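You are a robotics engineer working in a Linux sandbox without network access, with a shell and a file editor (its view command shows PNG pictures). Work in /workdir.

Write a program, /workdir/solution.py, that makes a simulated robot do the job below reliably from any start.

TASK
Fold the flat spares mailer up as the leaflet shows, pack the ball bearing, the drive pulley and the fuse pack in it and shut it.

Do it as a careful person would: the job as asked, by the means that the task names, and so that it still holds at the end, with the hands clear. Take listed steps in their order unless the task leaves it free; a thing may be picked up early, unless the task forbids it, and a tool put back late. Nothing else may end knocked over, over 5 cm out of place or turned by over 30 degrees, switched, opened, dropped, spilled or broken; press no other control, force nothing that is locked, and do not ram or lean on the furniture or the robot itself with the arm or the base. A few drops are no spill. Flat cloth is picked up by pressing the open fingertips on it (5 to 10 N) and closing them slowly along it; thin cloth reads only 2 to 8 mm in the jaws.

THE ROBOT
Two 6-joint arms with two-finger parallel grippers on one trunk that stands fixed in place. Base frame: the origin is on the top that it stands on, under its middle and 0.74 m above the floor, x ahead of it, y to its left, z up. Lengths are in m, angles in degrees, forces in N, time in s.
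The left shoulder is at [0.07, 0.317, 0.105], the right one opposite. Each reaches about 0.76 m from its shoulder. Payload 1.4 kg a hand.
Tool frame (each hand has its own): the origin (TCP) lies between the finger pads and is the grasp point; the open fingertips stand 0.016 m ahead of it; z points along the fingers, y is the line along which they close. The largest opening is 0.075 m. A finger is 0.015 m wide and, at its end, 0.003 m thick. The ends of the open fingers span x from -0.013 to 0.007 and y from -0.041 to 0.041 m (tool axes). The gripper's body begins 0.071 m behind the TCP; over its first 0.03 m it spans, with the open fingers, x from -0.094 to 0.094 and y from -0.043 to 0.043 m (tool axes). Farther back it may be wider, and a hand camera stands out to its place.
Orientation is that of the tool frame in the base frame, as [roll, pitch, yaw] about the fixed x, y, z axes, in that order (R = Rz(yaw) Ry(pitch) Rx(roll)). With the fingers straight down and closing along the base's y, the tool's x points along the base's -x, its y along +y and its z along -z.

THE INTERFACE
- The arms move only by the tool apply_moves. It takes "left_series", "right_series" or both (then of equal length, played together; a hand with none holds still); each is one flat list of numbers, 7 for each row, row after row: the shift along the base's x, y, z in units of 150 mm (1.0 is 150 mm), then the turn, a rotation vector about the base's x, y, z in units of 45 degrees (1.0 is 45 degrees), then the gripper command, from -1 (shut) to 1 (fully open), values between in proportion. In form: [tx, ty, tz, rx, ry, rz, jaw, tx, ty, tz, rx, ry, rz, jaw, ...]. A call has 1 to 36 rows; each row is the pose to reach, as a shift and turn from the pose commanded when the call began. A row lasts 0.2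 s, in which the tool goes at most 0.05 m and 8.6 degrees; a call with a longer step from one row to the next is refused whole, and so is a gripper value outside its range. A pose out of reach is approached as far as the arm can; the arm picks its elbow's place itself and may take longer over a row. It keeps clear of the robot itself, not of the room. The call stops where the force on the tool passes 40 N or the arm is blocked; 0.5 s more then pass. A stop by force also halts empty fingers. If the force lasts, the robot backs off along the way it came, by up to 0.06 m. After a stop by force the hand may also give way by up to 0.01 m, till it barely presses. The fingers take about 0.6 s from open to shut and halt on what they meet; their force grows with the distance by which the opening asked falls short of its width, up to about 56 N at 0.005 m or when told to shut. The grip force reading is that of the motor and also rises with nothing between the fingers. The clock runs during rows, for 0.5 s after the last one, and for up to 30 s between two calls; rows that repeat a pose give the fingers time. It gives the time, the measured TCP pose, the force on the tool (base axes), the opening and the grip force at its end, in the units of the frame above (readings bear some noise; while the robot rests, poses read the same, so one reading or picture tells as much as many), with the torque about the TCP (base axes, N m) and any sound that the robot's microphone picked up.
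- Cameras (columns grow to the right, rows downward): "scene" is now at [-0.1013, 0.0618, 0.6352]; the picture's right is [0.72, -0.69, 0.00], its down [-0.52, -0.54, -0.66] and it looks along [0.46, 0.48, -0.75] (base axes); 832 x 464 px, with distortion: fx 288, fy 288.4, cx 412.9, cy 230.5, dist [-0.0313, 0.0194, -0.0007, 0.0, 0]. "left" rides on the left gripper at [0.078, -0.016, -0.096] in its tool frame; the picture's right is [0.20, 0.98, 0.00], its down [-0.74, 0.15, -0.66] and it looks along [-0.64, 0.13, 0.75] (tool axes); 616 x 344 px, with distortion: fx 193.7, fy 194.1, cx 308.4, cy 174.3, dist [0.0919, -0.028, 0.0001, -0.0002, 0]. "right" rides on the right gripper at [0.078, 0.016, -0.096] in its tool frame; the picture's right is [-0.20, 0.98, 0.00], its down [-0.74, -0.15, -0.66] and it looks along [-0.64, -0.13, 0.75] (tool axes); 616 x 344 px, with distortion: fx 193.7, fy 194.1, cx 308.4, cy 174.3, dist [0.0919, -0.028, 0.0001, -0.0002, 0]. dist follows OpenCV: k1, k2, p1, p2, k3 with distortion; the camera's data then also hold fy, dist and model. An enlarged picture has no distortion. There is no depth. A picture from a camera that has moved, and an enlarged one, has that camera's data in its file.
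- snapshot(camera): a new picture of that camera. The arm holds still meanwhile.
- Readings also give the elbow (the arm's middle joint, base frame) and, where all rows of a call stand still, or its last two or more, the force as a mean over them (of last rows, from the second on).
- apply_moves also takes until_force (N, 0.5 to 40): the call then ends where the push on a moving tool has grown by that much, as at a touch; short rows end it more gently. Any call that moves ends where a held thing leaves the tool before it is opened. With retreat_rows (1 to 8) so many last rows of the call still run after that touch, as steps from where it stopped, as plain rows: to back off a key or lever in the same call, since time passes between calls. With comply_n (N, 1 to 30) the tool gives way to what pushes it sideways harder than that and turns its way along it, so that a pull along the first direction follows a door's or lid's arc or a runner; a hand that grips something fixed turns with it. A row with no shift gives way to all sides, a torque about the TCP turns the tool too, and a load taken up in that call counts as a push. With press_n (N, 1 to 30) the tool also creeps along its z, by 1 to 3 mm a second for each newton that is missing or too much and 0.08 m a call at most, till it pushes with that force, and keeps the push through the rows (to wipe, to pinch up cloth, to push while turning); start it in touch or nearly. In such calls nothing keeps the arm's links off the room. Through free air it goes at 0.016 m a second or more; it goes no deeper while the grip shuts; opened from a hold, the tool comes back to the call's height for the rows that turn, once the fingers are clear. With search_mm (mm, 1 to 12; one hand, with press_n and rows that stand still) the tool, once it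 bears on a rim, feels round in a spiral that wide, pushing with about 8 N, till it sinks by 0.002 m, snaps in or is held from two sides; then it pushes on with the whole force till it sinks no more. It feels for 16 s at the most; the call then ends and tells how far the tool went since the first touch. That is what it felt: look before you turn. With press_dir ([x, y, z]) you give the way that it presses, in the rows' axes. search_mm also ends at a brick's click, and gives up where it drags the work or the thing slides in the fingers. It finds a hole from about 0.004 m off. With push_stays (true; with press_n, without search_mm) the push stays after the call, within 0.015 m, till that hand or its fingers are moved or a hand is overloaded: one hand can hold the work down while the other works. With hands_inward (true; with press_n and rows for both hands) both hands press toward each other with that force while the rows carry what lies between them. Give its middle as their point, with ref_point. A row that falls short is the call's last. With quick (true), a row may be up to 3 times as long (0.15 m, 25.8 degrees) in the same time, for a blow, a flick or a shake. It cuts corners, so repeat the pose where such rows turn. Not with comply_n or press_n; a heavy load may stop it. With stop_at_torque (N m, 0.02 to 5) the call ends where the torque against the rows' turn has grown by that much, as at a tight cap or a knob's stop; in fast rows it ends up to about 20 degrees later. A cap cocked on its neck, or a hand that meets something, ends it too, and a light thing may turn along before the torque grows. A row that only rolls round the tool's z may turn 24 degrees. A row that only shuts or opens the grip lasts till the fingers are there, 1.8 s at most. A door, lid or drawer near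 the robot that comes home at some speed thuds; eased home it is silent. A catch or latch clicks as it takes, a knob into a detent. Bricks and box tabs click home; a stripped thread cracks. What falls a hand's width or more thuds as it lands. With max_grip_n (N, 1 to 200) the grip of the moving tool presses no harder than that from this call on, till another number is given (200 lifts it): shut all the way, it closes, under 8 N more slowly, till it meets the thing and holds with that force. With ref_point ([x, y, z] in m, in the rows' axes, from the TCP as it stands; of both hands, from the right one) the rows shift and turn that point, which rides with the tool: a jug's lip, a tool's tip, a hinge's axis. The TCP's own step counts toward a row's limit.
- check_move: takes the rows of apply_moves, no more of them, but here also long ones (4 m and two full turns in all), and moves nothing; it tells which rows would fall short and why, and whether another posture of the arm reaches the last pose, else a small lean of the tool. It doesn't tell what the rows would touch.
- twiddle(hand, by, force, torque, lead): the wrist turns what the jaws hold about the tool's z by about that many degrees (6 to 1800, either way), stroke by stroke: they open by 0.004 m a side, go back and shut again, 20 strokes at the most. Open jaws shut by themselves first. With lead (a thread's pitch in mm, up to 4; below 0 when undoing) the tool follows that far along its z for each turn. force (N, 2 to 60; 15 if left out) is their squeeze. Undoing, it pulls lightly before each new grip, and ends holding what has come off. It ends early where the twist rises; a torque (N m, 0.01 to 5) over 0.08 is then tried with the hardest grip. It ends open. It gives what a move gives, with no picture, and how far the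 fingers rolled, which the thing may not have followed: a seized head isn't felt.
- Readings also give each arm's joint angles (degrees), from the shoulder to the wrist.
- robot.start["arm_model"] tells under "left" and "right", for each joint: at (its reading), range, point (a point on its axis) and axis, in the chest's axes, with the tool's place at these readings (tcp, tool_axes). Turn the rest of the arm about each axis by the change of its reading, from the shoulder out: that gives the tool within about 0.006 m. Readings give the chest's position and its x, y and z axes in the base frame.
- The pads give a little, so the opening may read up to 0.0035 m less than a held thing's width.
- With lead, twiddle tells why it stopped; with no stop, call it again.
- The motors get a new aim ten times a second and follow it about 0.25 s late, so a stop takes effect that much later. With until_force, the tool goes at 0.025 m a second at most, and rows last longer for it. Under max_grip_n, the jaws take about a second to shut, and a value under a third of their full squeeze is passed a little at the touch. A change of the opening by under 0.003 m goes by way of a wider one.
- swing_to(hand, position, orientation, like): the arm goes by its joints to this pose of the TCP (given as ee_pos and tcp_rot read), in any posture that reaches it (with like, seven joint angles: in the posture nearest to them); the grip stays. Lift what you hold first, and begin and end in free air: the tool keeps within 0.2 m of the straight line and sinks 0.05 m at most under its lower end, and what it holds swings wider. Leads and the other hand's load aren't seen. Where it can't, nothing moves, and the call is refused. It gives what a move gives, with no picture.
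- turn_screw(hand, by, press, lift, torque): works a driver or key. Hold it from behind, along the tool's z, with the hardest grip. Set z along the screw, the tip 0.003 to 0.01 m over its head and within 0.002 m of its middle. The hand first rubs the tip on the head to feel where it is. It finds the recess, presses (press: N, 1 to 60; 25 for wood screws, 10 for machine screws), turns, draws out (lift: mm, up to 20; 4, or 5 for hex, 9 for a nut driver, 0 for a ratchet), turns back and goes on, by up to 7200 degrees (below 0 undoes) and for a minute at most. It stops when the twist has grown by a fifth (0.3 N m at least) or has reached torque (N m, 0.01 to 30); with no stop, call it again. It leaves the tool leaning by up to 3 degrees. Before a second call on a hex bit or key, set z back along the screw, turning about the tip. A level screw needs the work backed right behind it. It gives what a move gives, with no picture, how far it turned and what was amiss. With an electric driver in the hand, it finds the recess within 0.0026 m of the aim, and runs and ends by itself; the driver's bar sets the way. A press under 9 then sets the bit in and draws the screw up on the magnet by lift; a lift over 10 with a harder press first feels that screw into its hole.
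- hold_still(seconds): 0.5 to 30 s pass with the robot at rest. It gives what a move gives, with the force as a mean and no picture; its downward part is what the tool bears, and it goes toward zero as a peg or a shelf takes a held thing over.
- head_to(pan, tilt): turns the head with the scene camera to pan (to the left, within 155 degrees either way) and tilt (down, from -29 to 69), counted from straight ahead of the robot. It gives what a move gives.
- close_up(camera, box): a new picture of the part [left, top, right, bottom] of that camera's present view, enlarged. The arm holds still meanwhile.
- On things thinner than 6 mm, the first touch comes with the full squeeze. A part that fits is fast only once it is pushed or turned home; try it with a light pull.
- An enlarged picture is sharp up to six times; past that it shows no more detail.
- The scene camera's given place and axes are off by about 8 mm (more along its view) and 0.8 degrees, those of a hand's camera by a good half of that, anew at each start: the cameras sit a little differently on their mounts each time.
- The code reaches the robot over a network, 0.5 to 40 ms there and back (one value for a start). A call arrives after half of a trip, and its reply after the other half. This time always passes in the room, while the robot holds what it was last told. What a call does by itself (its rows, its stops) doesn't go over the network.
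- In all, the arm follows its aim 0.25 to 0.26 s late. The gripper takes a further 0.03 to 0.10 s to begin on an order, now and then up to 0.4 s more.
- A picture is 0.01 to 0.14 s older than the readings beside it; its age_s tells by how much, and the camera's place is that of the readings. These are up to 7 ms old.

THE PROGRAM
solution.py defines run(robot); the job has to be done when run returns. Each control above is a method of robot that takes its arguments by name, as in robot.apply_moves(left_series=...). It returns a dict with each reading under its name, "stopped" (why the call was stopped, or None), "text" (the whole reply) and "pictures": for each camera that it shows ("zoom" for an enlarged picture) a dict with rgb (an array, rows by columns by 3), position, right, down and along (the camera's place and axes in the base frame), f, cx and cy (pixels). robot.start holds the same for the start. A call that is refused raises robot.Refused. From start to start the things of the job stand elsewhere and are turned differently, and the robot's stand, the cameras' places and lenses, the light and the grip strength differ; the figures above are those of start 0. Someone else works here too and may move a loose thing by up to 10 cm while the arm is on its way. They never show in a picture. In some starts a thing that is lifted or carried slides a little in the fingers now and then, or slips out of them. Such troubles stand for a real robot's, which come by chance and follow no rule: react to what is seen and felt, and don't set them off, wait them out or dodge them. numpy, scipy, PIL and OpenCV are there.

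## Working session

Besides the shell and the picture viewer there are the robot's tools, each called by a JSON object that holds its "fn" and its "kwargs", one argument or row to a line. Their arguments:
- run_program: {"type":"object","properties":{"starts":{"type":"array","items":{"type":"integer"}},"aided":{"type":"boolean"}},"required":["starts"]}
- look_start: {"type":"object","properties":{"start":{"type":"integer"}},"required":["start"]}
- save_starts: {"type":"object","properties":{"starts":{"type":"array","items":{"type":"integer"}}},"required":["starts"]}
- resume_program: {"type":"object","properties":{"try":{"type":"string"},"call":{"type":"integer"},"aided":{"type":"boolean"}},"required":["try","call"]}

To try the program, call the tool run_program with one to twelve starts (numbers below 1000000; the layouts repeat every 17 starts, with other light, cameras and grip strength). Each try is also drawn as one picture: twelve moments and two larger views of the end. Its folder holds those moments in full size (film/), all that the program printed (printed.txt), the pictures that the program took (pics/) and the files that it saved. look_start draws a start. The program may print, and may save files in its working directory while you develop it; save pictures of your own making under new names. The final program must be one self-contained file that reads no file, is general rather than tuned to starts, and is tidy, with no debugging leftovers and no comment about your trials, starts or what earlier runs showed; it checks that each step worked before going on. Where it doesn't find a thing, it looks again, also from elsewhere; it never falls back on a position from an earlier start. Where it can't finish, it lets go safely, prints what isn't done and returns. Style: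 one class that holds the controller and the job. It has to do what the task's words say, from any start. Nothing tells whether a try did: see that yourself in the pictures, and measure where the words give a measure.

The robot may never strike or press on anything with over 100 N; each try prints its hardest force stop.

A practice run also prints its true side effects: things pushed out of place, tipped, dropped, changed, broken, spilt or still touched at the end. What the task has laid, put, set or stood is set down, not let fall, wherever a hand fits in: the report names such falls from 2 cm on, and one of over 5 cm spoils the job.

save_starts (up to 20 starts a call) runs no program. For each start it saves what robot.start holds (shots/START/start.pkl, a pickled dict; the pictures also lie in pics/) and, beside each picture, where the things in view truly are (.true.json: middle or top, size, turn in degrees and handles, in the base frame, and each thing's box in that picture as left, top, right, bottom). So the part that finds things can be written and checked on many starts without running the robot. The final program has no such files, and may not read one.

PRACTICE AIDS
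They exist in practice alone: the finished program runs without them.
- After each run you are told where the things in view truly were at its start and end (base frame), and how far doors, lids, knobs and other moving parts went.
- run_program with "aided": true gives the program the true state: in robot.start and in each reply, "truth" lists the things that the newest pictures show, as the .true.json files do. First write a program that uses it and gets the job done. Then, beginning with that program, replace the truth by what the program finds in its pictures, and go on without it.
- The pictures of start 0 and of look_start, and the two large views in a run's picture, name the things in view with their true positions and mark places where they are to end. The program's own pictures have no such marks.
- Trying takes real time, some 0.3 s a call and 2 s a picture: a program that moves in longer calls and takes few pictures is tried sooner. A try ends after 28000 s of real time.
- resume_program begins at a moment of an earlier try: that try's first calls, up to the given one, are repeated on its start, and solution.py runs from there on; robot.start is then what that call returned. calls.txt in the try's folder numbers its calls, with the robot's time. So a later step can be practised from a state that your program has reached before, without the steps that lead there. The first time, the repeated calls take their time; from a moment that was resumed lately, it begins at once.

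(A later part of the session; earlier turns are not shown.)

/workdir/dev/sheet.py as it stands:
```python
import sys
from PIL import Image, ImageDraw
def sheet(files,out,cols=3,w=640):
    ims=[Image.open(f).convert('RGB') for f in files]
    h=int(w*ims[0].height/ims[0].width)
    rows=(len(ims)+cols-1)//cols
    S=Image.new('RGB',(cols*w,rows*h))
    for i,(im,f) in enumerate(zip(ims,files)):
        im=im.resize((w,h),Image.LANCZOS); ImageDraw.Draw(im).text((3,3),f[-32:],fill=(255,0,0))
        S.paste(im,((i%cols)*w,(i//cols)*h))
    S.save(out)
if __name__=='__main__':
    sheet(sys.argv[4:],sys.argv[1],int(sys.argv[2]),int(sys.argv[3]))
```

{"fn": "run_program", "kwargs": {
  "starts": [12],
  "aided": true
}}

```text
start 12: the program ran to its end; ended at 5 s after 9 calls; force stops 0; side effects: none; picture: runs/002_start12/film.png
truly, at the start (base frame, m): flat spares mailer middle [0.16, 0.082, 0.002], turned -65.0 degrees; ball bearing middle [0.043, -0.106, 0.009], turned -71.0 degrees; flat spares mailer inside top [0.162, 0.083, 0.003], turned -65.0 degrees; drive pulley middle [0.002, 0.481, 0.009], turned -38.0 degrees; fuse pack middle [0.145, -0.188, 0.009], turned -38.0 degrees; flat spares mailer lid flap middle [0.399, 0.196, 0.002], turned to 0.0 degrees (shut 90.0, open 0.0); leaflet middle [0.454, -0.246, 0.133], turned -88.0 degrees; flat spares mailer left lid wing middle [0.281, 0.256, 0.002], turned to 0.0 degrees (shut 90.0, open 0.0); flat spares mailer lid middle [0.324, 0.16, 0.002], turned to -0.0 degrees (shut 90.0, open 0.0); flat spares mailer left back ear middle [0.194, 0.226, 0.002], turned to 0.0 degrees (shut 90.0, open 0.0); flat spares mailer right lid wing middle [0.371, 0.066, 0.002], turned to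 0.0 degrees (shut 90.0, open 0.0); flat spares mailer back wall middle [0.244, 0.122, 0.002], turned to -0.0 degrees (shut 90.0, open 0.0); parts carton middle [0.487, 0.53, 0.032], turned -90.0 degrees; parts bin middle [0.475, 0.53, 0.038], turned -92.0 degrees; flat spares mailer right side middle [0.21, -0.022, 0.002], turned to 0.0 degrees (shut 90.0, open 0.0); flat spares mailer right back ear middle [0.293, 0.018, 0.002], turned to 0.0 degrees (shut 90.0, open 0.0)
truly, at the end (base frame, m): flat spares mailer middle [0.16, 0.082, 0.002], turned -65.0 degrees; ball bearing middle [0.043, -0.106, 0.009], turned -71.0 degrees; flat spares mailer inside top [0.162, 0.083, 0.003], turned -65.0 degrees; drive pulley middle [0.002, 0.481, 0.009], turned -38.0 degrees; fuse pack middle [0.145, -0.188, 0.009], turned -38.0 degrees; flat spares mailer left lid wing middle [0.281, 0.256, 0.002], turned to 0.0 degrees (shut 90.0, open 0.0); parts carton middle [0.487, 0.53, 0.032], turned -90.0 degrees; parts bin middle [0.475, 0.53, 0.038], turned -92.0 degrees; flat spares mailer lid flap middle [0.399, 0.196, 0.002], turned to 0.0 degrees (shut 90.0, open 0.0); flat spares mailer left back ear middle [0.194, 0.226, 0.002], turned to 0.0 degrees (shut 90.0, open 0.0); leaflet middle [0.454, -0.246, 0.133], turned -88.0 degrees; flat spares mailer lid middle [0.324, 0.16, 0.002], turned to -0.0 degrees (shut 90.0, open 0.0); flat spares mailer back wall middle [0.244, 0.122, 0.002], turned to -0.0 degrees (shut 90.0, open 0.0); parts carton middle [0.487, 0.66, 0.032], turned -85.0 degrees; parts bin middle [0.475, 0.66, 0.038], turned -87.0 degrees; flat spares mailer left side middle [0.11, 0.187, 0.002], turned to 0.0 degrees (shut 90.0, open 0.0)
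truly, parts that move: flat spares mailer lid flap turns from 90 (shut) to 0 (open) degrees: 0 at the start, 0 to 0 on the way, 0 at the end; flat spares mailer left lid wing turns from 90 (shut) to 0 (open) degrees: 0 at the start, 0 to 0 on the way, 0 at the end; flat spares mailer lid turns from 90 (shut) to 0 (open) degrees: -0 at the start, -0 to -0 on the way, -0 at the end; flat spares mailer left back ear turns from 90 (shut) to 0 (open) degrees: 0 at the start, 0 to 0 on the way, 0 at the end; flat spares mailer right lid wing turns from 90 (shut) to 0 (open) degrees: 0 at the start, 0 to 0 on the way, 0 at the end; flat spares mailer back wall turns from 90 (shut) to 0 (open) degrees: -0 at the start, -0 to -0 on the way, -0 at the end; flat spares mailer right side turns from 90 (shut) to 0 (open) degrees: 0 at the start, 0 to 0 on the way, 0 at the end; flat spares mailer right back ear turns from 90 (shut) to 0 (open) degrees: 0 at the start, 0 to 0 on the way, 0 at the end
p_z": [0.0, 0.003]}, {"name": "ball bearing", "centre": [0.043, -0.106, 0.009], "size": [0.047, 0.047, 0.018], "yaw": -71.0, "tilt": 0, "foot_top_z": [0.0, 0.018]}, {"name": "flat spares mailer inside", "top": [0.162, 0.083, 0.003], "size": [0.156, 0.101], "yaw": -65.0}, {"name": "drive pulley", "centre": [0.002, 0.481, 0.009], "size": [0.044, 0.044, 0.018], "yaw": -38.0, "tilt": 0, "foot_top_z": [0.0, 0.018]}, {"name": "fuse pack", "centre": [0.145, -0.188, 0.009], "size": [0.07, 0.04, 0.018], "yaw": -38.0, "tilt": 0, "foot_top_z": [0.0, 0.018]}, {"name": "flat spares mailer left lid wing", "centre": [0.281, 0.256, 0.002], "handles": [[0.285, 0.273, 0.002]], "moves": "turns", "axis": [0.9, 0.43, 0.0], "pivot": [0.286, 0.239, 0.002], "now": 0.0, "shut_open": [90.0, 0.0]}, {"name": "parts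 carton", "centre": [0.487, 0.53, 0.032], "size": [0.075, 0.11, 0.055], "yaw": -90.0, "tilt": 0, "foot_top_z": [0.004, 0.059]}, {"name": "parts bin", "centre": [0.475, 0.53, 0.038], "size": [0.112, 0.17, 0.075], "yaw": -92.0, "tilt": 0, "foot_top_z": [0.0, 0.075]}, {"name": "flat spares mailer lid flap", "centre": [0.399, 0.196, 0.002], "handles": [[0.41, 0.201, 0.002]], "moves": "turns", "axis": [0.43, -0.9, 0.0], "pivot": [0.381, 0.187, 0.002], "now": 0.0, "shut_open": [90.0, 0.0]}, {"name": "flat spares mailer left back ear", "centre": [0.194, 0.226, 0.002], "handles": [[0.217, 0.226, 0.002]], "moves": "turns", "axis": [0.43, -0.9, 0.0], "pivot": [0.169, 0.215, 0.002], "now": 0.0, "shut_open": [90.0, 0.0]}, {"name": "leaflet", "centre": [0.454, -0.246, 0.133], "size": [0.42, 0.193, 0.265], "yaw": -88.0, "tilt": 0, "foot_top_z": [0.0, 0.265]}, {"name": "flat spares mailer lid", "centre": [0.324, 0.16, 0.002], "moves": "turns", "axis": [0.43, -0.9, 0.0], "pivot": [0.266, 0.132, 0.002], "now": -0.0, "shut_open": [90.0, 0.0]}, {"name": "flat spares mailer back wall", "centre": [0.244, 0.122, 0.002], "moves": "turns", "axis": [0.43, -0.9, 0.0], "pivot": [0.222, 0.112, 0.002], "now": -0.0, "shut_open": [90.0, 0.0]}, {"name": "parts carton", "centre": [0.487, 0.66, 0.032], "size": [0.075, 0.11, 0.055], "yaw": -85.0, "tilt": 0, "foot_top_z": [0.004, 0.059]}, {"name": "parts bin", "centre": [0.475, 0.66, 0.038], "size": [0.112, 0.17, 0.075], "yaw": -87.0, "tilt": 0, "foot_top_z": [0.0, 0.075]}, {"name": "flat spares mailer left side", "centre": [0.11, 0.187, 0.002], "moves": "turns", "axis": [0.9, 0.43, 0.0], "pivot": [0.121, 0.165, 0.002], "now": 0.0, "shut_open": [90.0, 0.0]}]
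```

```bash
cd /workdir && ls -R runs/002_start12 && cat runs/002_start12/calls.txt && sed -n 2,80p runs/002_start12/printed.txt | cut -c1-600
```

```text
runs/002_start12:
calls.txt
film
film.png
pics
printed.txt
solution.py

runs/002_start12/film:
00_0s.png
01_0s.png
02_0s.png
03_0s.png
04_0s.png
05_0s.png
06_5s.png
07_5s.png
08_5s.png
09_5s.png
10_5s.png
11_5s.png

runs/002_start12/pics:
000_left.json
000_left.png
000_right.json
000_right.png
000_scene.json
000_scene.png
003_zoom.json
003_zoom.png
004_zoom.json
004_zoom.png
005_zoom.json
005_zoom.png
006_zoom.json
006_zoom.png
007_zoom.json
007_zoom.png
009_zoom.json
009_zoom.png
1 1.6 s apply_moves
2 3.0 s head_to
3 3.1 s close_up
4 3.1 s close_up
5 3.1 s close_up
6 3.2 s close_up
7 3.2 s close_up
8 4.7 s head_to
9 4.8 s close_up
clock: 1.6
left_ee_pos: [0.3506, 0.3864, 0.1567]
left_tcp_rot: [-179.2, -1.6, -178.6]
left_force: [-1.0, 0.0, -3.6]
left_moment: [0.01, -0.06, 0.04]
left_opening: 0.075
left_grip_force: 0.0
left_joint angles: [-14.8, 18.5, 0.0, 76.1, 87.1, 89.6, -13.4]
left_elbow: [0.1602, 0.327, 0.3549]
left hand out of reach, approached as far as the arm can: row 5 (row 5: joint 4 at its end (1 is at the shoulder); short by 0.008 m and 0.0 degrees)
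right_ee_pos: [0.2588, -0.4179, 0.169]
right_tcp_rot: [179.5, -0.6, 177.6]
right_force: [-0.6, 0.4, -3.3]
right_moment: [0.01, -0.1, -0.08]
right_opening: 0.075
right_grip_force: 0.1
right_joint angles: [-26.4, 1.0, 0.0, 93.7, 86.0, 89.8, -24.0]
right_elbow: [0.082, -0.311, 0.3691]
left joints allow a turn about the tool's z of: [100.0, -140.0]
right joints allow a turn about the tool's z of: [120.0, -60.0]
chest position: [0.0, -0.0, 0.105]
chest axes: [[1.0, 0.0, 0.0], [0.0, 1.0, 0.0], [0.0, 0.0, 1.0]]
head pan, tilt: [16.3, 66.3]
dict_keys(['stopped', 'text', 'clock', 'left_ee_pos', 'left_tcp_rot', 'left_force', 'left_moment', 'left_opening', 'left_grip_force', 'left_joint angles', 'left_elbow', 'left hand out of reach, approached as far as the arm can', 'right_ee_pos', 'right_tcp_rot', 'right_force', 'right_moment', 'right_opening', 'right_grip_force', 'right_joint angles', 'right_elbow', "left joints allow a turn about the tool's z of", "right joints allow a turn about the tool's z of", 'chest position', 'chest axes', 'head pan, tilt', 'truth', 'pictures']) dict_keys([])
clock: 3.0
left_ee_pos: [0.3495, 0.3871, 0.157]
left_tcp_rot: [-179.2, -1.7, -179.3]
left_force: [1.6, -0.8, -3.1]
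left_moment: [0.06, -0.05, 0.09]
left_opening: 0.075
left_grip_force: 0.2
left_joint angles: [-14.9, 18.5, 0.0, 76.1, 87.3, 89.6, -14.2]
left_elbow: [0.1602, 0.327, 0.3549]
right_ee_pos: [0.255, -0.4184, 0.1699]
right_tcp_rot: [179.2, -1.3, 179.0]
right_force: [-0.6, 1.0, -3.6]
right_moment: [-0.06, -0.06, -0.07]
right_opening: 0.075
right_grip_force: 0.0
right_joint angles: [-26.7, 1.0, 0.0, 93.6, 86.9, 89.8, -25.7]
right_elbow: [0.082, -0.311, 0.3691]
chest position: [0.0, -0.0, 0.105]
chest axes: [[1.0, 0.0, 0.0], [0.0, 1.0, 0.0], [0.0, 0.0, 1.0]]
head pan, tilt: [-24.1, 40.0]
dict_keys(['stopped', 'text', 'clock', 'left_ee_pos', 'left_tcp_rot', 'left_force', 'left_moment', 'left_opening', 'left_grip_force', 'left_joint angles', 'left_elbow', 'right_ee_pos', 'right_tcp_rot', 'right_force', 'right_moment', 'right_opening', 'right_grip_force', 'right_joint angles', 'right_elbow', 'chest position', 'chest axes', 'head pan, tilt', 'truth', 'pictures']) dict_keys([])
3.06 times; it has an f, cx and cy of its own {'position': array([-0.0751, -0.038 ,  0.6486]), 'right': array([-0.4079, -0.913 ,  0.    ]), 'down': array([-0.5871,  0.2623, -0.7659]), 'along': array([ 0.6993, -0.3124, -0.643 ]), 'f': 975.8, 'cx': 394.1, 'cy': 216.3, 'age_s': 0.021} (461, 832, 3)
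[{"name": "flat spares mailer", "centre": [0.16, 0.082, 0.002], "size": [0.183, 0.138, 0.003], "yaw": -65.0, "tilt": 0, "foot_top_z": [0.0, 0.003]}, {"name": "ball bearing", "centre": [0.043, -0.106, 0.009], "size": [0.047, 0.047, 0.018], "yaw": -71.0, "tilt": 0, "foot_top_z": [0.0, 0.018]}, {"name": "flat spares mailer inside", "top": [0.162, 0.083, 0.003], "size": [0.156, 0.101], "yaw": -65.0}, {"name": "drive pulley", "centre": [0.002, 0.481, 0.009], "size": [0.044, 0.044, 0.018], "yaw": -38.0, "tilt": 0, "foot_top_z": [0.0, 0.018]}, {"name": "fuse pack", "centre": [0.145, -0.188, 0.009], "
```

View /workdir/runs/002_start12/film.png

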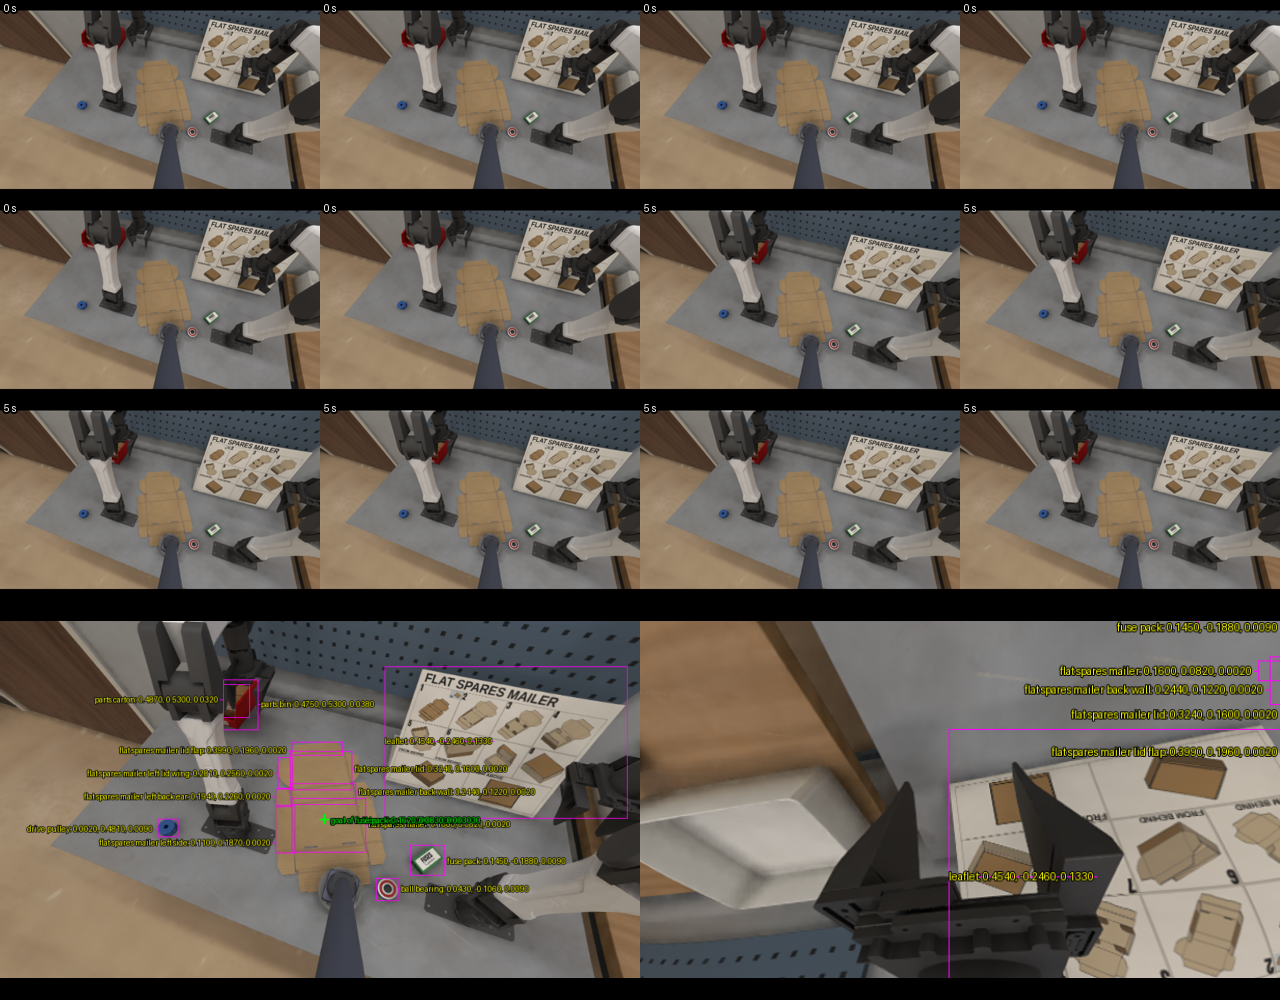

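View /workdir/runs/002_start12/pics/003_zoom.png

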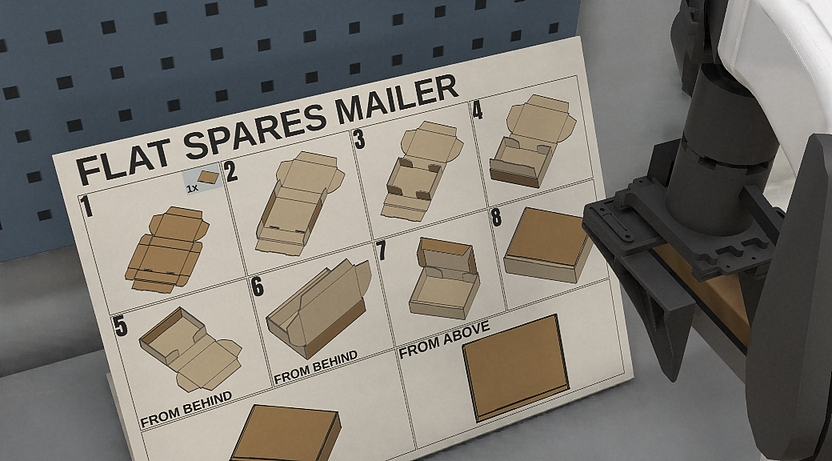

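```bash
cd /workdir && python3 dev/sheet.py view/a.png 2 950 runs/002_start12/pics/00{4,5,6,7}_zoom.png
```

```text
(no output)
```

View /workdir/view/a.png

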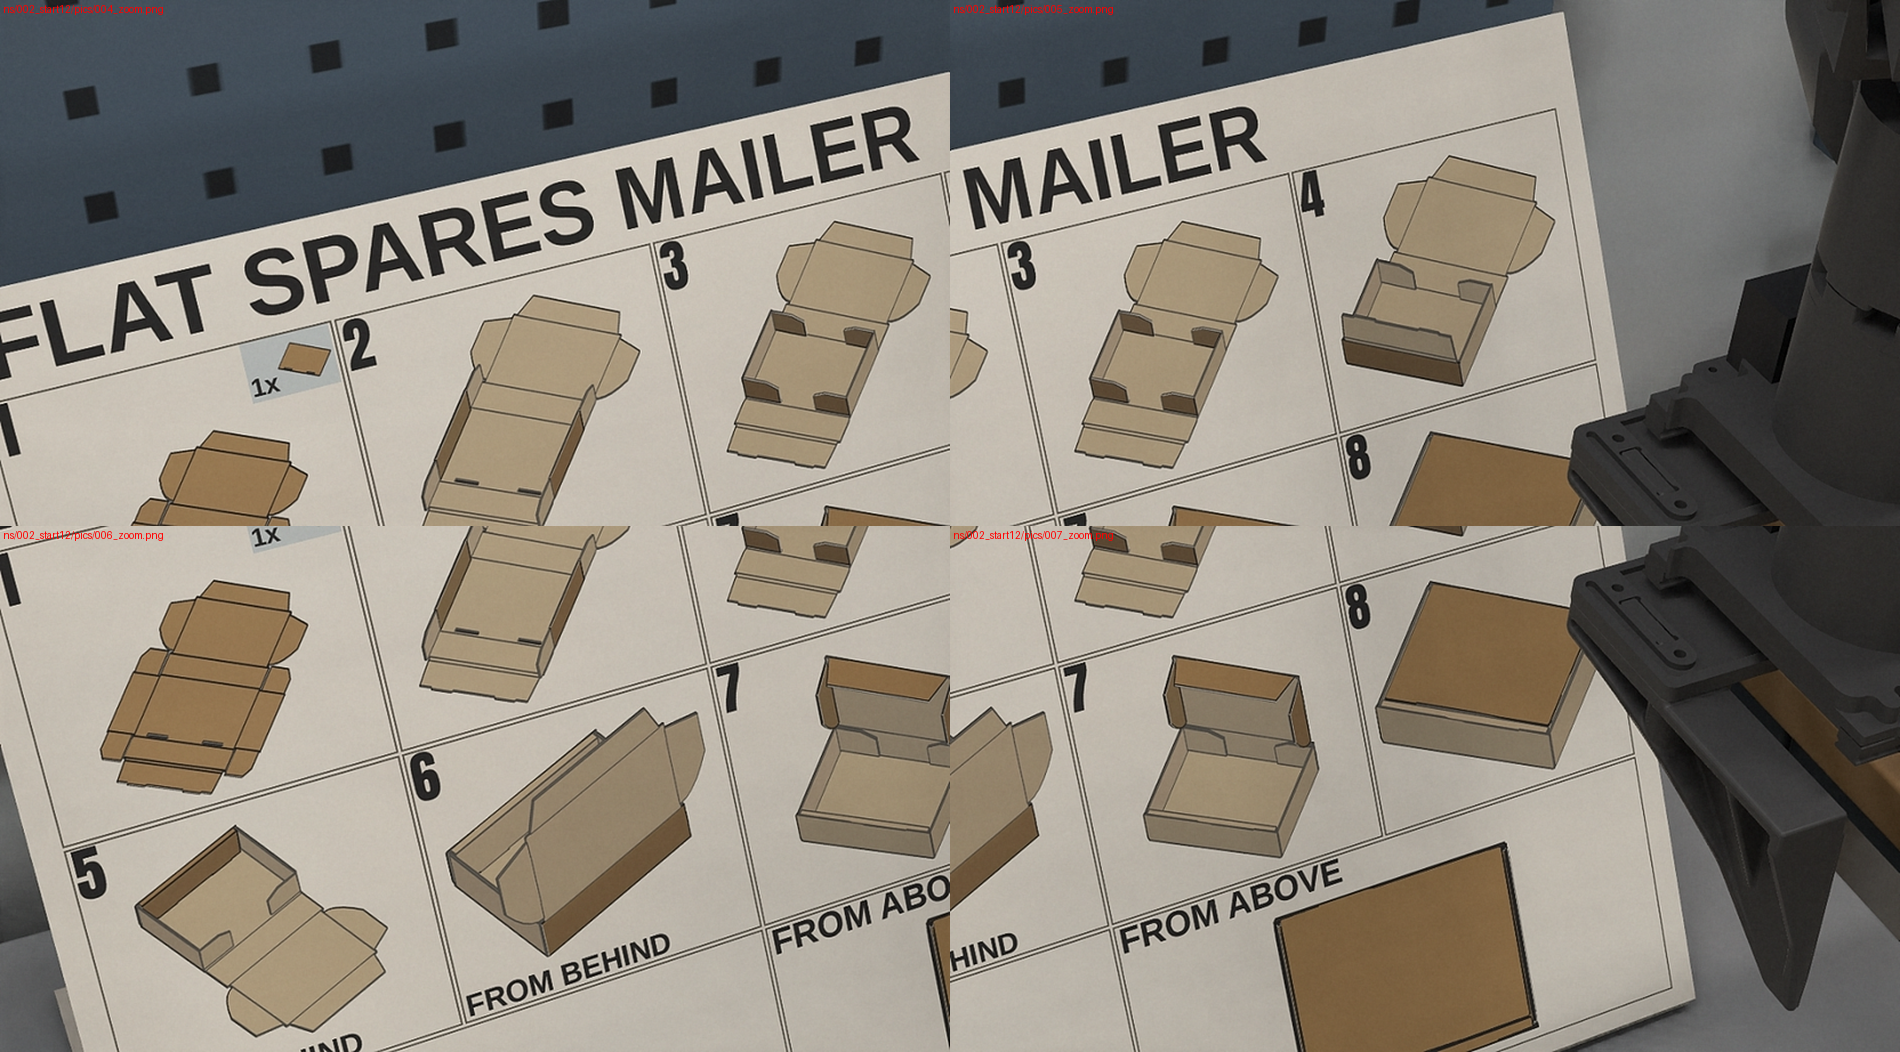

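View /workdir/runs/002_start12/pics/009_zoom.png

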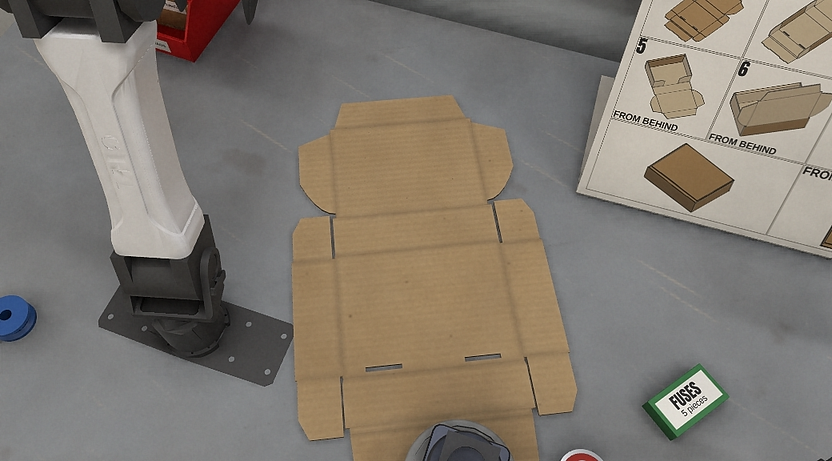

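```bash
cd /workdir
cat > dev/cam.py <<'E'
import numpy as np, cv2, json, pickle
from PIL import Image
def load(png):
    p=json.load(open(png[:-4]+'.json')); p['rgb']=np.array(Image.open(png).convert('RGB'))
    for k in ('position','right','down','along'): p[k]=np.array(p[k])
    return p
def proj(p,X):
    X=np.asarray(X,float); d=X-p['position']
    z=d@p['along']; z=np.where(z<1e-3,1e-3,z); x=d@p['right']/z; y=d@p['down']/z
    if 'dist' in p:
        k1,k2,p1,p2,k3=p['dist']; r=np.minimum(x*x+y*y,4); s=1+k1*r+k2*r*r
        x,y=x*s+2*p1*x*y+p2*(r+2*x*x), y*s+p1*(r+2*y*y)+2*p2*x*y
    return np.stack([p['cx']+p['f']*x,p['cy']+p.get('fy',p['f'])*y],-1)
def ortho(p,x0=-0.4,x1=0.8,y0=-0.9,y1=0.9,res=0.003,z=0):
    xs=np.arange(x1,x0,-res); ys=np.arange(y1,y0,-res)
    X,Y=np.meshgrid(xs,ys,indexing='ij')
    uv=proj(p,np.stack([X,Y,np.full_like(X,z)],-1)).astype(np.float32)
    return cv2.remap(p['rgb'],uv[...,0],uv[...,1],cv2.INTER_LINEAR)
E
cat > solution.py <<'E'
import numpy as np, json, pickle
def run(robot):
    for pan,tilt in ((0,62),(75,60),(-75,60)):
        r=robot.head_to(pan=pan,tilt=tilt)
        r=robot.snapshot(camera='scene')
        json.dump(r['truth'],open(f'truth{pan}.json','w'))
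E
```

```text
(no output)
```

```bash
cd /workdir && python3 - <<'E'
import sys; sys.path.insert(0,'dev')
from cam import *
ims=[]
for s in range(17):
    p=load(f'shots/{s}/pics/000_scene.png')
    o=ortho(p,res=0.004).copy()
    f=lambda x,y:(int((0.9-y)/0.004),int((0.8-x)/0.004))
    for x in np.arange(-0.3,0.8,0.1):
        for y in np.arange(-0.8,0.81,0.1): cv2.circle(o,f(x,y),1,(255,0,0),-1)
    cv2.circle(o,f(0,0),4,(255,255,0),-1);cv2.circle(o,f(0.3,0),3,(0,255,0),-1)
    cv2.putText(o,str(s),(5,25),0,0.9,(255,0,0),2)
    ims.append(o)
ims+= [ims[0]*0]*3
Image.fromarray(np.vstack([np.hstack(ims[i:i+4]) for i in range(0,20,4)])).save('view/a.png')
E
```

```text
(no output)
```

View /workdir/view/a.png

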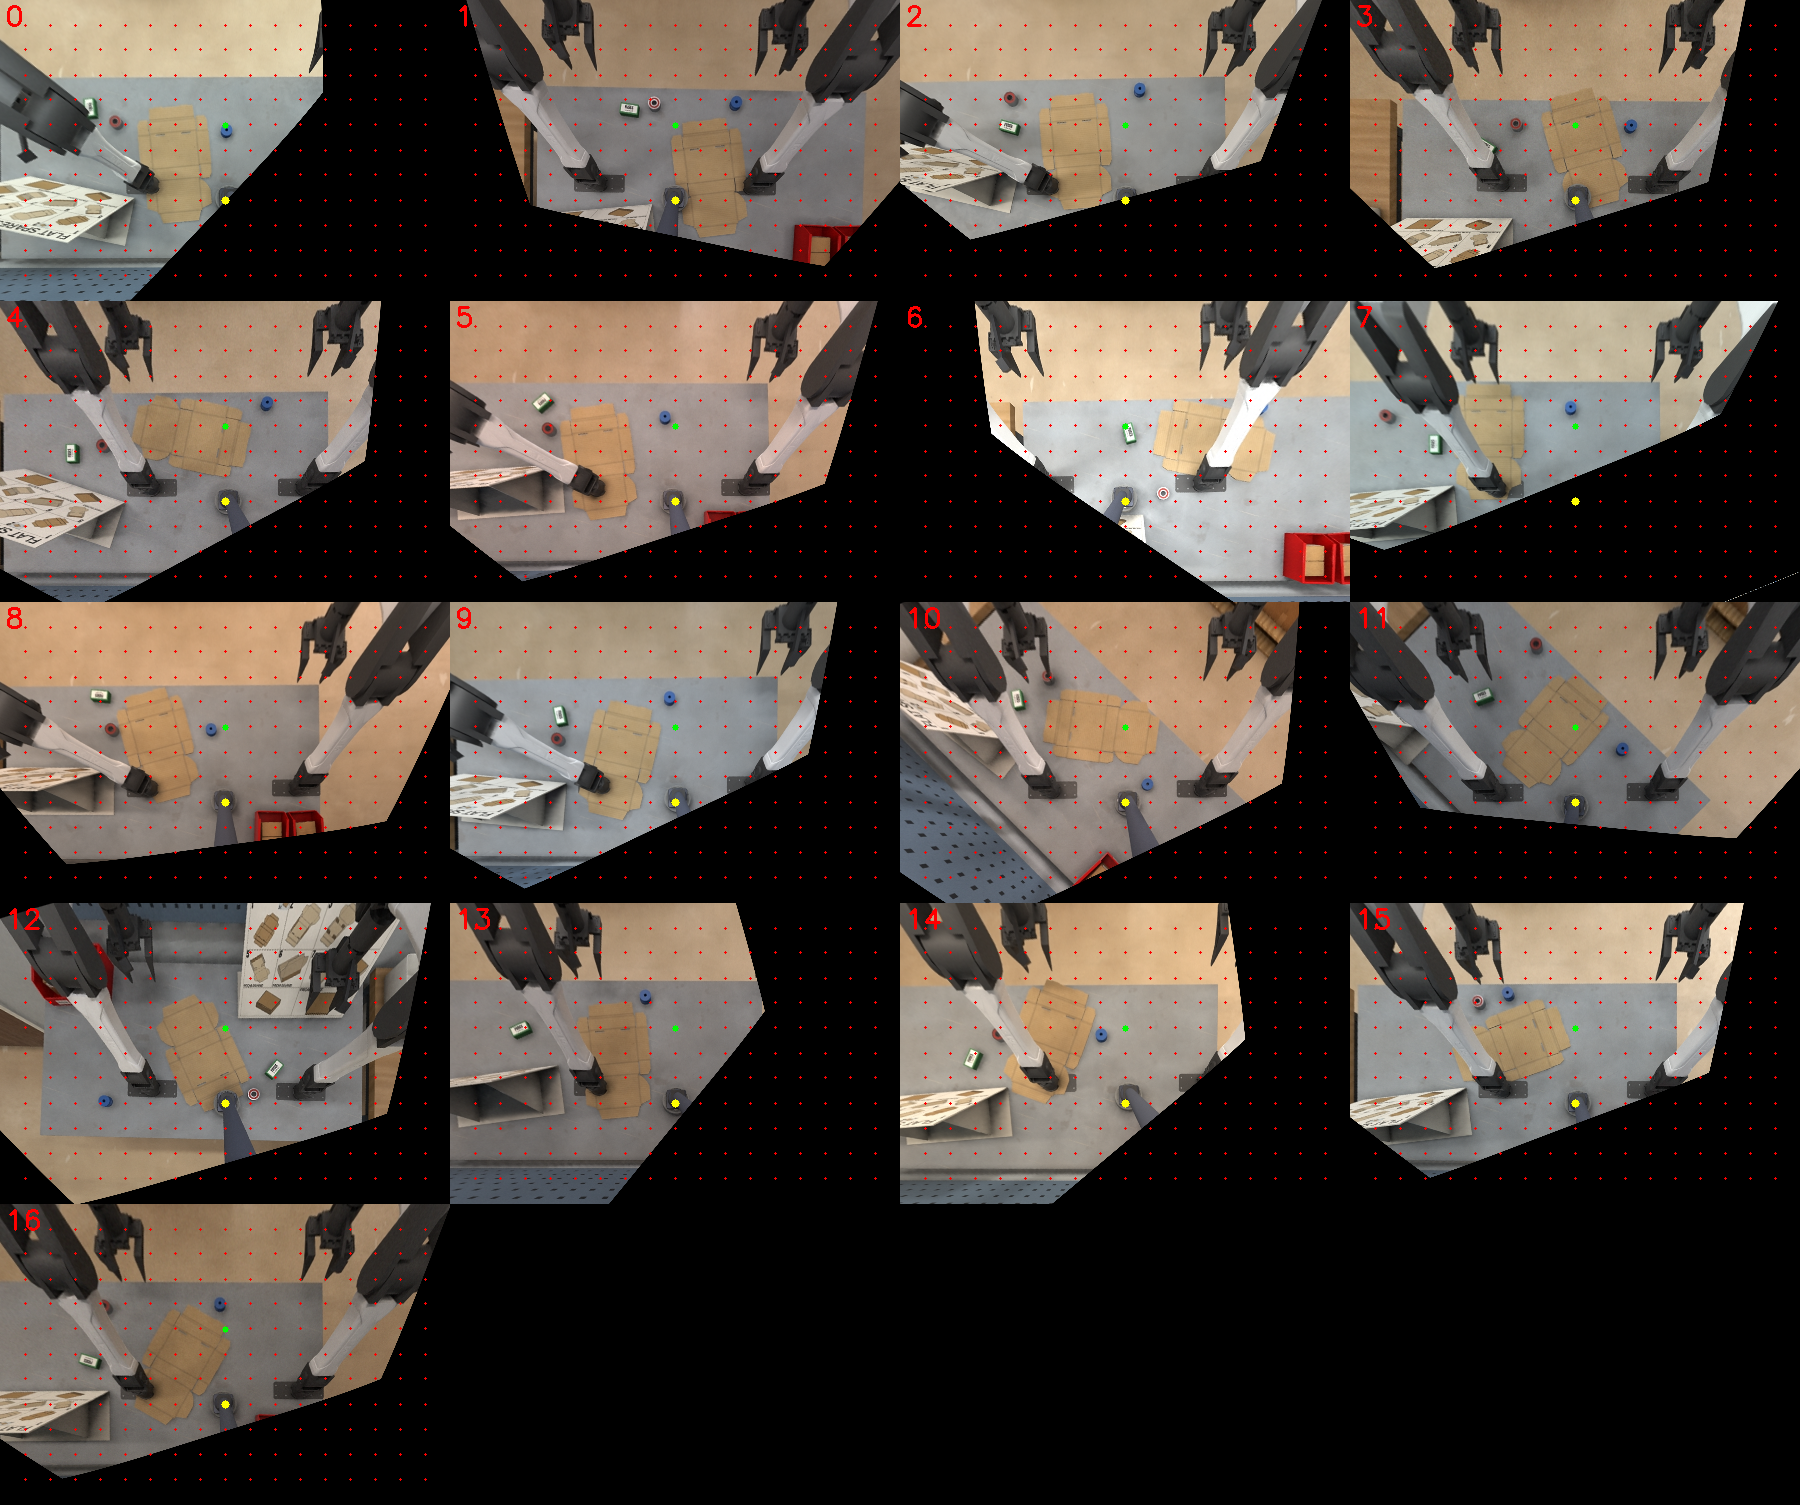

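```bash
cd /workdir && python3 - <<'E'
import pickle,numpy as np
from scipy.spatial.transform import Rotation as Ro
np.set_printoptions(precision=4,suppress=True)
for s in (0,3,5):
  d=pickle.load(open(f'shots/{s}/start.pkl','rb'))
  print({c:(p['f'],p['cx'],p['cy'],p['dist']) for c,p in d['pictures'].items()})
  for h in ('left','right'):
    m=d['arm_model'][h]
    q=np.array([0,0,0,90,0,90,0.])
    R=np.eye(3);t=np.zeros(3)
    print(s,h)
    for i in range(7):
        a=np.array(m['axis'][i]);p=np.array(m['point'][i])
        if s==0: print('  ',i,R@p+t,R@a)
        Ri=Ro.from_rotvec(a*np.radians(q[i]-m['at'][i])).as_matrix()
        t=R@(p-Ri@p)+t;R=R@Ri
    print('  tcp',R@m['tcp']+t,(R@np.array(m['tool_axes']).T).T.ravel())
    Rt=Ro.from_euler('xyz',d[h+'_tcp_rot'],degrees=True).as_matrix();p=d['pictures'][h]
    print('  cam',Rt.T@(p['position']-d[h+'_ee_pos']),Rt.T@p['right'],Rt.T@p['along'])
E
```

```text
{'scene': (288.0, 412.9, 230.5, array([-0.0313,  0.0194, -0.0007,  0.    ,  0.    ])), 'right': (193.7, 308.4, 174.3, array([ 0.0919, -0.028 ,  0.0001, -0.0002,  0.    ])), 'left': (193.7, 308.4, 174.3, array([ 0.0919, -0.028 ,  0.0001, -0.0002,  0.    ]))}
0 left
   0 [ 0.06    0.3    -0.0409] [ 0.  0. -1.]
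   1 [0.08 0.3  0.  ] [-0.  1.  0.]
   2 [0.08 0.3  0.  ] [0. 0. 0.]
   3 [0.08   0.3    0.2641] [-0.  1.  0.]
   4 [0.325 0.3   0.324] [-0.  1.  0.]
   5 [0.399  0.3    0.3635] [0.0001 0.     1.    ]
   6 [0.4343 0.3001 0.324 ] [-1.     -0.0001  0.0001]
  tcp [0.5653 0.3001 0.2801] [-0.0001 -0.0001 -1.     -0.      1.     -0.0001  1.      0.0001 -0.0001]
  cam [ 0.078  -0.0158 -0.0964] [0.2024 0.9793 0.0014] [-0.6426  0.1316  0.7548]
0 right
   0 [ 0.06   -0.3    -0.0409] [0. 0. 1.]
   1 [ 0.08 -0.3  -0.  ] [-0.0001  1.      0.    ]
   2 [ 0.08 -0.3  -0.  ] [0. 0. 0.]
   3 [ 0.08  -0.3    0.264] [-0.0001  1.     -0.    ]
   4 [ 0.325  -0.2999  0.3241] [-0.0001  1.     -0.    ]
   5 [ 0.399  -0.3     0.3635] [ 0.0001 -0.     -1.    ]
   6 [ 0.4343 -0.3     0.324 ] [1.     0.0001 0.0001]
  tcp [ 0.5653 -0.3     0.2801] [ 0.0001  0.0001 -1.     -0.0001  1.      0.      1.      0.0001  0.0001]
  cam [ 0.078   0.0157 -0.0967] [-0.2026  0.9792  0.0023] [-0.6417 -0.1344  0.7551]
{'scene': (385.8, 412.9, 230.5, array([-0.0313,  0.0194, -0.0007,  0.    ,  0.    ])), 'right': (193.7, 308.4, 174.3, array([ 0.0919, -0.028 ,  0.0001, -0.0002,  0.    ])), 'left': (193.7, 308.4, 174.3, array([ 0.0919, -0.028 ,  0.0001, -0.0002,  0.    ]))}
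3 left
  tcp [0.5653 0.3    0.2801] [ 0.0002  0.0001 -1.      0.0001  1.      0.      1.     -0.0002  0.0003]
  cam [ 0.0779 -0.0153 -0.0963] [0.2007 0.9797 0.0003] [-0.6426  0.1314  0.7549]
3 right
  tcp [ 0.5653 -0.2999  0.28  ] [-0.0001  0.     -1.     -0.0001  1.      0.0001  1.      0.0001 -0.    ]
  cam [ 0.0779  0.0155 -0.0968] [-0.204   0.979   0.0002] [-0.6433 -0.1342  0.7538]
{'scene': (329.1, 412.9, 230.5, array([-0.0313,  0.0194, -0.0007,  0.    ,  0.    ])), 'right': (193.7, 308.4, 174.3, array([ 0.0919, -0.028 ,  0.0001, -0.0002,  0.    ])), 'left': (193.7, 308.4, 174.3, array([ 0.0919, -0.028 ,  0.0001, -0.0002,  0.    ]))}
5 left
  tcp [0.5653 0.3    0.2801] [-0.0001  0.     -1.      0.0001  1.      0.0001  1.     -0.0001 -0.    ]
  cam [ 0.0787 -0.0156 -0.0962] [ 0.2031  0.9792 -0.0011] [-0.6428  0.1342  0.7542]
5 right
  tcp [ 0.5652 -0.3001  0.2801] [ 0.0002  0.0001 -1.      0.0001  1.      0.0001  1.     -0.0001  0.0002]
  cam [ 0.0774  0.0163 -0.0969] [-0.2035  0.9791 -0.0009] [-0.6424 -0.1328  0.7548]
```

```bash
cd /workdir && cat > dev/lib.py <<'E'
import numpy as np, json, pickle, cv2, time
from scipy.spatial.transform import Rotation as Ro, Slerp
np.set_printoptions(precision=4,suppress=True,linewidth=200)
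HANDS=('left','right'); SG={'left':1,'right':-1}
def rx(a):
    a=np.radians(a);c,s=np.cos(a),np.sin(a);return np.array([[1,0,0],[0,c,-s],[0,s,c]])
def ry(a):
    a=np.radians(a);c,s=np.cos(a),np.sin(a);return np.array([[c,0,s],[0,1,0],[-s,0,c]])
def rz(a):
    a=np.radians(a);c,s=np.cos(a),np.sin(a);return np.array([[c,-s,0],[s,c,0],[0,0,1]])
def V(*a): return np.array(a,float)
def unit(v): v=np.asarray(v,float); return v/np.linalg.norm(v)
T0=np.array([[0,0,1.],[0,1,0],[-1,0,0]])
LO=V(-148,-88,2,-88,-88,-118); HI=V(148,118,175,88,88,118)
def fk(h,q,chain=False):
    R=rz(q[0]);p=V(0.06,0.3*SG[h],0.105)+R@V(0.02,0,0);C=[p]
    R=R@ry(q[1]);p=p+R@V(0,0,0.264);C.append(p)
    R=R@ry(q[2]-90);p=p+R@V(0.245,0,0.06);C.append(p)
    R=R@ry(q[3]);p=p+R@V(0.074,0,0);C.append(p)
    R=R@rz(q[4])@rx(q[5]);p=p+R@V(0.1663,0,-0.044)
    return (p,R@T0,C) if chain else (p,R@T0)
def ik(h,p,Rt):
    R=Rt@T0.T; w=p-R@V(0.1663,0,-0.044)-V(0.06,0.3*SG[h],0.105)
    q1=np.degrees(np.arctan2(w[1],w[0])); M=rz(-q1)@R
    q5=np.degrees(np.arcsin(np.clip(M[1,0],-1,1))); pit=np.arctan2(-M[2,0],M[0,0]); q6=np.degrees(np.arctan2(-M[1,2],M[1,1]))
    r=np.hypot(w[0],w[1])-0.02-0.074*np.cos(pit); z=w[2]+0.074*np.sin(pit)
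    a,b=0.264,np.hypot(0.245,0.06); d=np.hypot(r,z)
    if d>a+b-1e-3: return None
    q2=np.arctan2(r,z)-np.arccos(np.clip((a*a+d*d-b*b)/(2*a*d),-1,1))
    q3=np.pi-np.arccos(np.clip((a*a+b*b-d*d)/(2*a*b),-1,1))+np.arctan2(0.06,0.245)
    q2,q3=np.degrees([q2,q3])
    return V(q1,q2,q3,np.degrees(pit)-q2-q3+90,q5,q6)
def margin(h,p,R):
    q=ik(h,p,R)
    return -99 if q is None else min((q-LO).min(),(HI-q).min())
def readq(h,r):
    j=r[h+'_joint angles'];s=SG[h]
    return V(-s*j[0],j[1],j[3],j[4],s*(j[5]-90),-s*j[6])
DOWN=np.diag([-1.,1,-1])
def ori(az,tilt=0,roll=0):
    "fingers point down, tipped by tilt toward azimuth az; camera below"
    return rz(az)@ry(-tilt)@DOWN@rz(roll)
def ang(A,B): return np.degrees(Ro.from_matrix(A@B.T).magnitude())
class Bot:
    def __init__(s,robot,cmd=None):
        s.robot=robot;s.r=robot.start;s.n=0;s.T={}
        s.cmd={h:s.pose(h) for h in HANDS}; s.jaw={h:s.r[h+'_opening'] for h in HANDS}
        s.upd(s.r)
        if cmd is not None:
            s.cmd={h:(V(*cmd[h][0]),Ro.from_rotvec(cmd[h][1]).as_matrix()) for h in HANDS}; s.jaw={h:cmd[h][2] for h in HANDS}; s.n=cmd['n']
    def upd(s,r):
        if 'left_ee_pos' in r: s.r=r
        for t in r.get('truth') or []: s.T[t['name'].replace('flat spares mailer ','')]=t
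    def call(s,name,**k):
        r=getattr(s.robot,name)(**k); s.n+=1; s.upd(r); s.log(); return r
    def log(s):
        with open('cmd.jsonl','a') as f: f.write(json.dumps({'n':s.n,**{h:[s.cmd[h][0].tolist(),Ro.from_matrix(s.cmd[h][1]).as_rotvec().tolist(),s.jaw[h]] for h in HANDS},'r':{k:v for k,v in s.r.items() if k not in('pictures','text','truth')},'T':s.T})+'\n')
    def pose(s,h): return V(*s.r[h+'_ee_pos']),Ro.from_euler('xyz',s.r[h+'_tcp_rot'],degrees=True).as_matrix()
    def rows(s,h,wps,v,w):
        p,R=s.cmd[h];j=s.jaw[h];out=[]
        for wp in wps:
            p1=p if wp[0] is None else np.asarray(wp[0],float);R1=R if len(wp)<2 or wp[1] is None else wp[1];j1=j if len(wp)<3 or wp[2] is None else wp[2]
            rv=Ro.from_matrix(R1@R.T).as_rotvec()
            n=max(1,int(np.ceil(max(np.linalg.norm(p1-p)/(v*0.2),np.degrees(np.linalg.norm(rv))/(w*0.2),abs(j1-j)/0.03))))
            if len(wp)>3:n=wp[3]
            for i in range(1,n+1): out.append((p+(p1-p)*i/n,Ro.from_rotvec(rv*i/n).as_matrix()@R,j+(j1-j)*i/n))
            p,R,j=p1,R1,j1
        return out
    def jrows(s,h,p,R,j=None):
        q0=ik(h,*s.cmd[h]);q1=ik(h,p,R);n=2
        j=s.jaw[h] if j is None else j
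        while True:
            P=[s.cmd[h]]+[fk(h,q0+(q1-q0)*i/n) for i in range(1,n+1)]
            if all(np.linalg.norm(a[0]-b[0])<0.04 and ang(a[1],b[1])<8 for a,b in zip(P,P[1:])): break
            n+=1
        return [(a,b,j,1) for a,b in P[1:]]
    def go(s,left=None,right=None,v=0.15,w=38,**k):
        R={h:s.rows(h,x,v,w) for h,x in (('left',left),('right',right)) if x}
        n=max(map(len,R.values()))
        for h in R:
            R[h]+=[R[h][-1]]*(n-len(R[h]))
            m=[margin(h,a[0],a[1]) for a in R[h]]
            if min(m)<1: i=int(np.argmin(m));print('  !! margin',h,round(min(m),1),i,ik(h,*R[h][i][:2]))
        for i in range(0,n,36):
            a={}
            for h in R:
                p0,R0=s.cmd[h]
                a[h+'_series']=[float(x) for p,Rr,j in R[h][i:i+36] for x in (*((p-p0)/0.15),*(np.degrees(Ro.from_matrix(Rr@R0.T).as_rotvec())/45),np.clip(j/0.0375-1,-1,1))]
                p,Rr,j=R[h][i:i+36][-1];s.cmd[h]=(p,Rr);s.jaw[h]=j
            r=s.call('apply_moves',**a,**k)
            for l in r['text'].split('\n'):
                if not l.startswith(('clock','left_','right_','chest','head','left joints','right joints')): print('  >>',l)
            if r['stopped']:
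                print('  STOP',r['stopped'])
                for h in R: s.cmd[h]=s.pose(h)
                s.log()
                break
        return r
    def st(s,tag='',hands=HANDS):
        o=f'[{s.n}] {tag} t={s.r["clock"]}'
        for h in hands:
            p,R=s.pose(h);o+=f' {h[0]}: p={np.round(p*1e3,1)} e={np.round((p-s.cmd[h][0])*1e3,1)} F={s.r[h+"_force"]} o={s.r[h+"_opening"]}'
        print(o)
    def ang(s,tag=''):
        m=s.T.get('flat spares mailer',{})
        print(f'[{s.n}] {tag}',m.get('centre'),m.get('yaw'),m.get('tilt'),{k:t['now'] for k,t in s.T.items() if 'now' in t and abs(t['now'])>0.5})
    def snap(s,c='scene'): return s.call('snapshot',camera=c)['pictures'][c]
    def zoom(s,X,size=0.3,c='scene'):
        if not hasattr(s,'sc') or s.sc[0]!=s.r['head pan, tilt']: s.sc=(s.r['head pan, tilt'],s.snap())
        p=s.sc[1];d=np.asarray(X)-p['position'];z=d@p['along'];u=p['cx']+p['f']*(d@p['right'])/z;v=p['cy']+p['f']*(d@p['down'])/z
        hh=size/2*p['f']/z;ww=hh*832/464
        u=np.clip(u,ww,831-ww);v=np.clip(v,hh,463-hh)
        return s.call('close_up',camera=c,box=[int(u-ww),int(v-hh),int(u+ww),int(v+hh)])['pictures']['zoom']
CMD=None
E
cat > dev/mk.py <<'E'
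import sys,json,glob
# mk.py exp.py [try call]
s=open('/workdir/dev/lib.py').read()
if len(sys.argv)>2:
    d=glob.glob(f'/workdir/runs/{sys.argv[2]}*')[0]
    c=[json.loads(l) for l in open(d+'/cmd.jsonl')]
    c=[x for x in c if x['n']==int(sys.argv[3])][-1]; c.pop('r');c.pop('T')
    s+=f'CMD={c!r}\n'
open('/workdir/solution.py','w').write(s+open(sys.argv[1]).read())
E
cat > dev/e1.py <<'E'
def run(robot):
    b=Bot(robot,CMD); t0=time.time()
    for h in HANDS: print(fk(h,readq(h,b.r))[0],b.pose(h)[0],ik(h,*b.pose(h)),readq(h,b.r))
    b.call('head_to',pan=0,tilt=50)
    h='right'
    cam=V(-0.08,0,0.63);p=V(0.33,0.05,0.2);d=unit(p+V(0,-0.05,0)-cam)
    z=V(0,1,0)
    for x,j in ((np.cross(z,d)*1,0.075),(d,0.075),(d,0.0),(-d,0.075),(-d,0.0)):
        R=np.array([x,np.cross(z,x),z]).T
        print(ik(h,p,R))
        if margin(h,p,R)<0: continue
        b.go(right=b.jrows(h,p,R,j)); b.go(right=[(None,None,None,3)]);b.st()
        b.zoom(p+V(0,-0.07,0),0.2); b.zoom(p+V(0,-0.03,0),0.1);b.snap('right')
        print(time.time()-t0)
E
python3 dev/mk.py dev/e1.py
```

```text
(no output)
```

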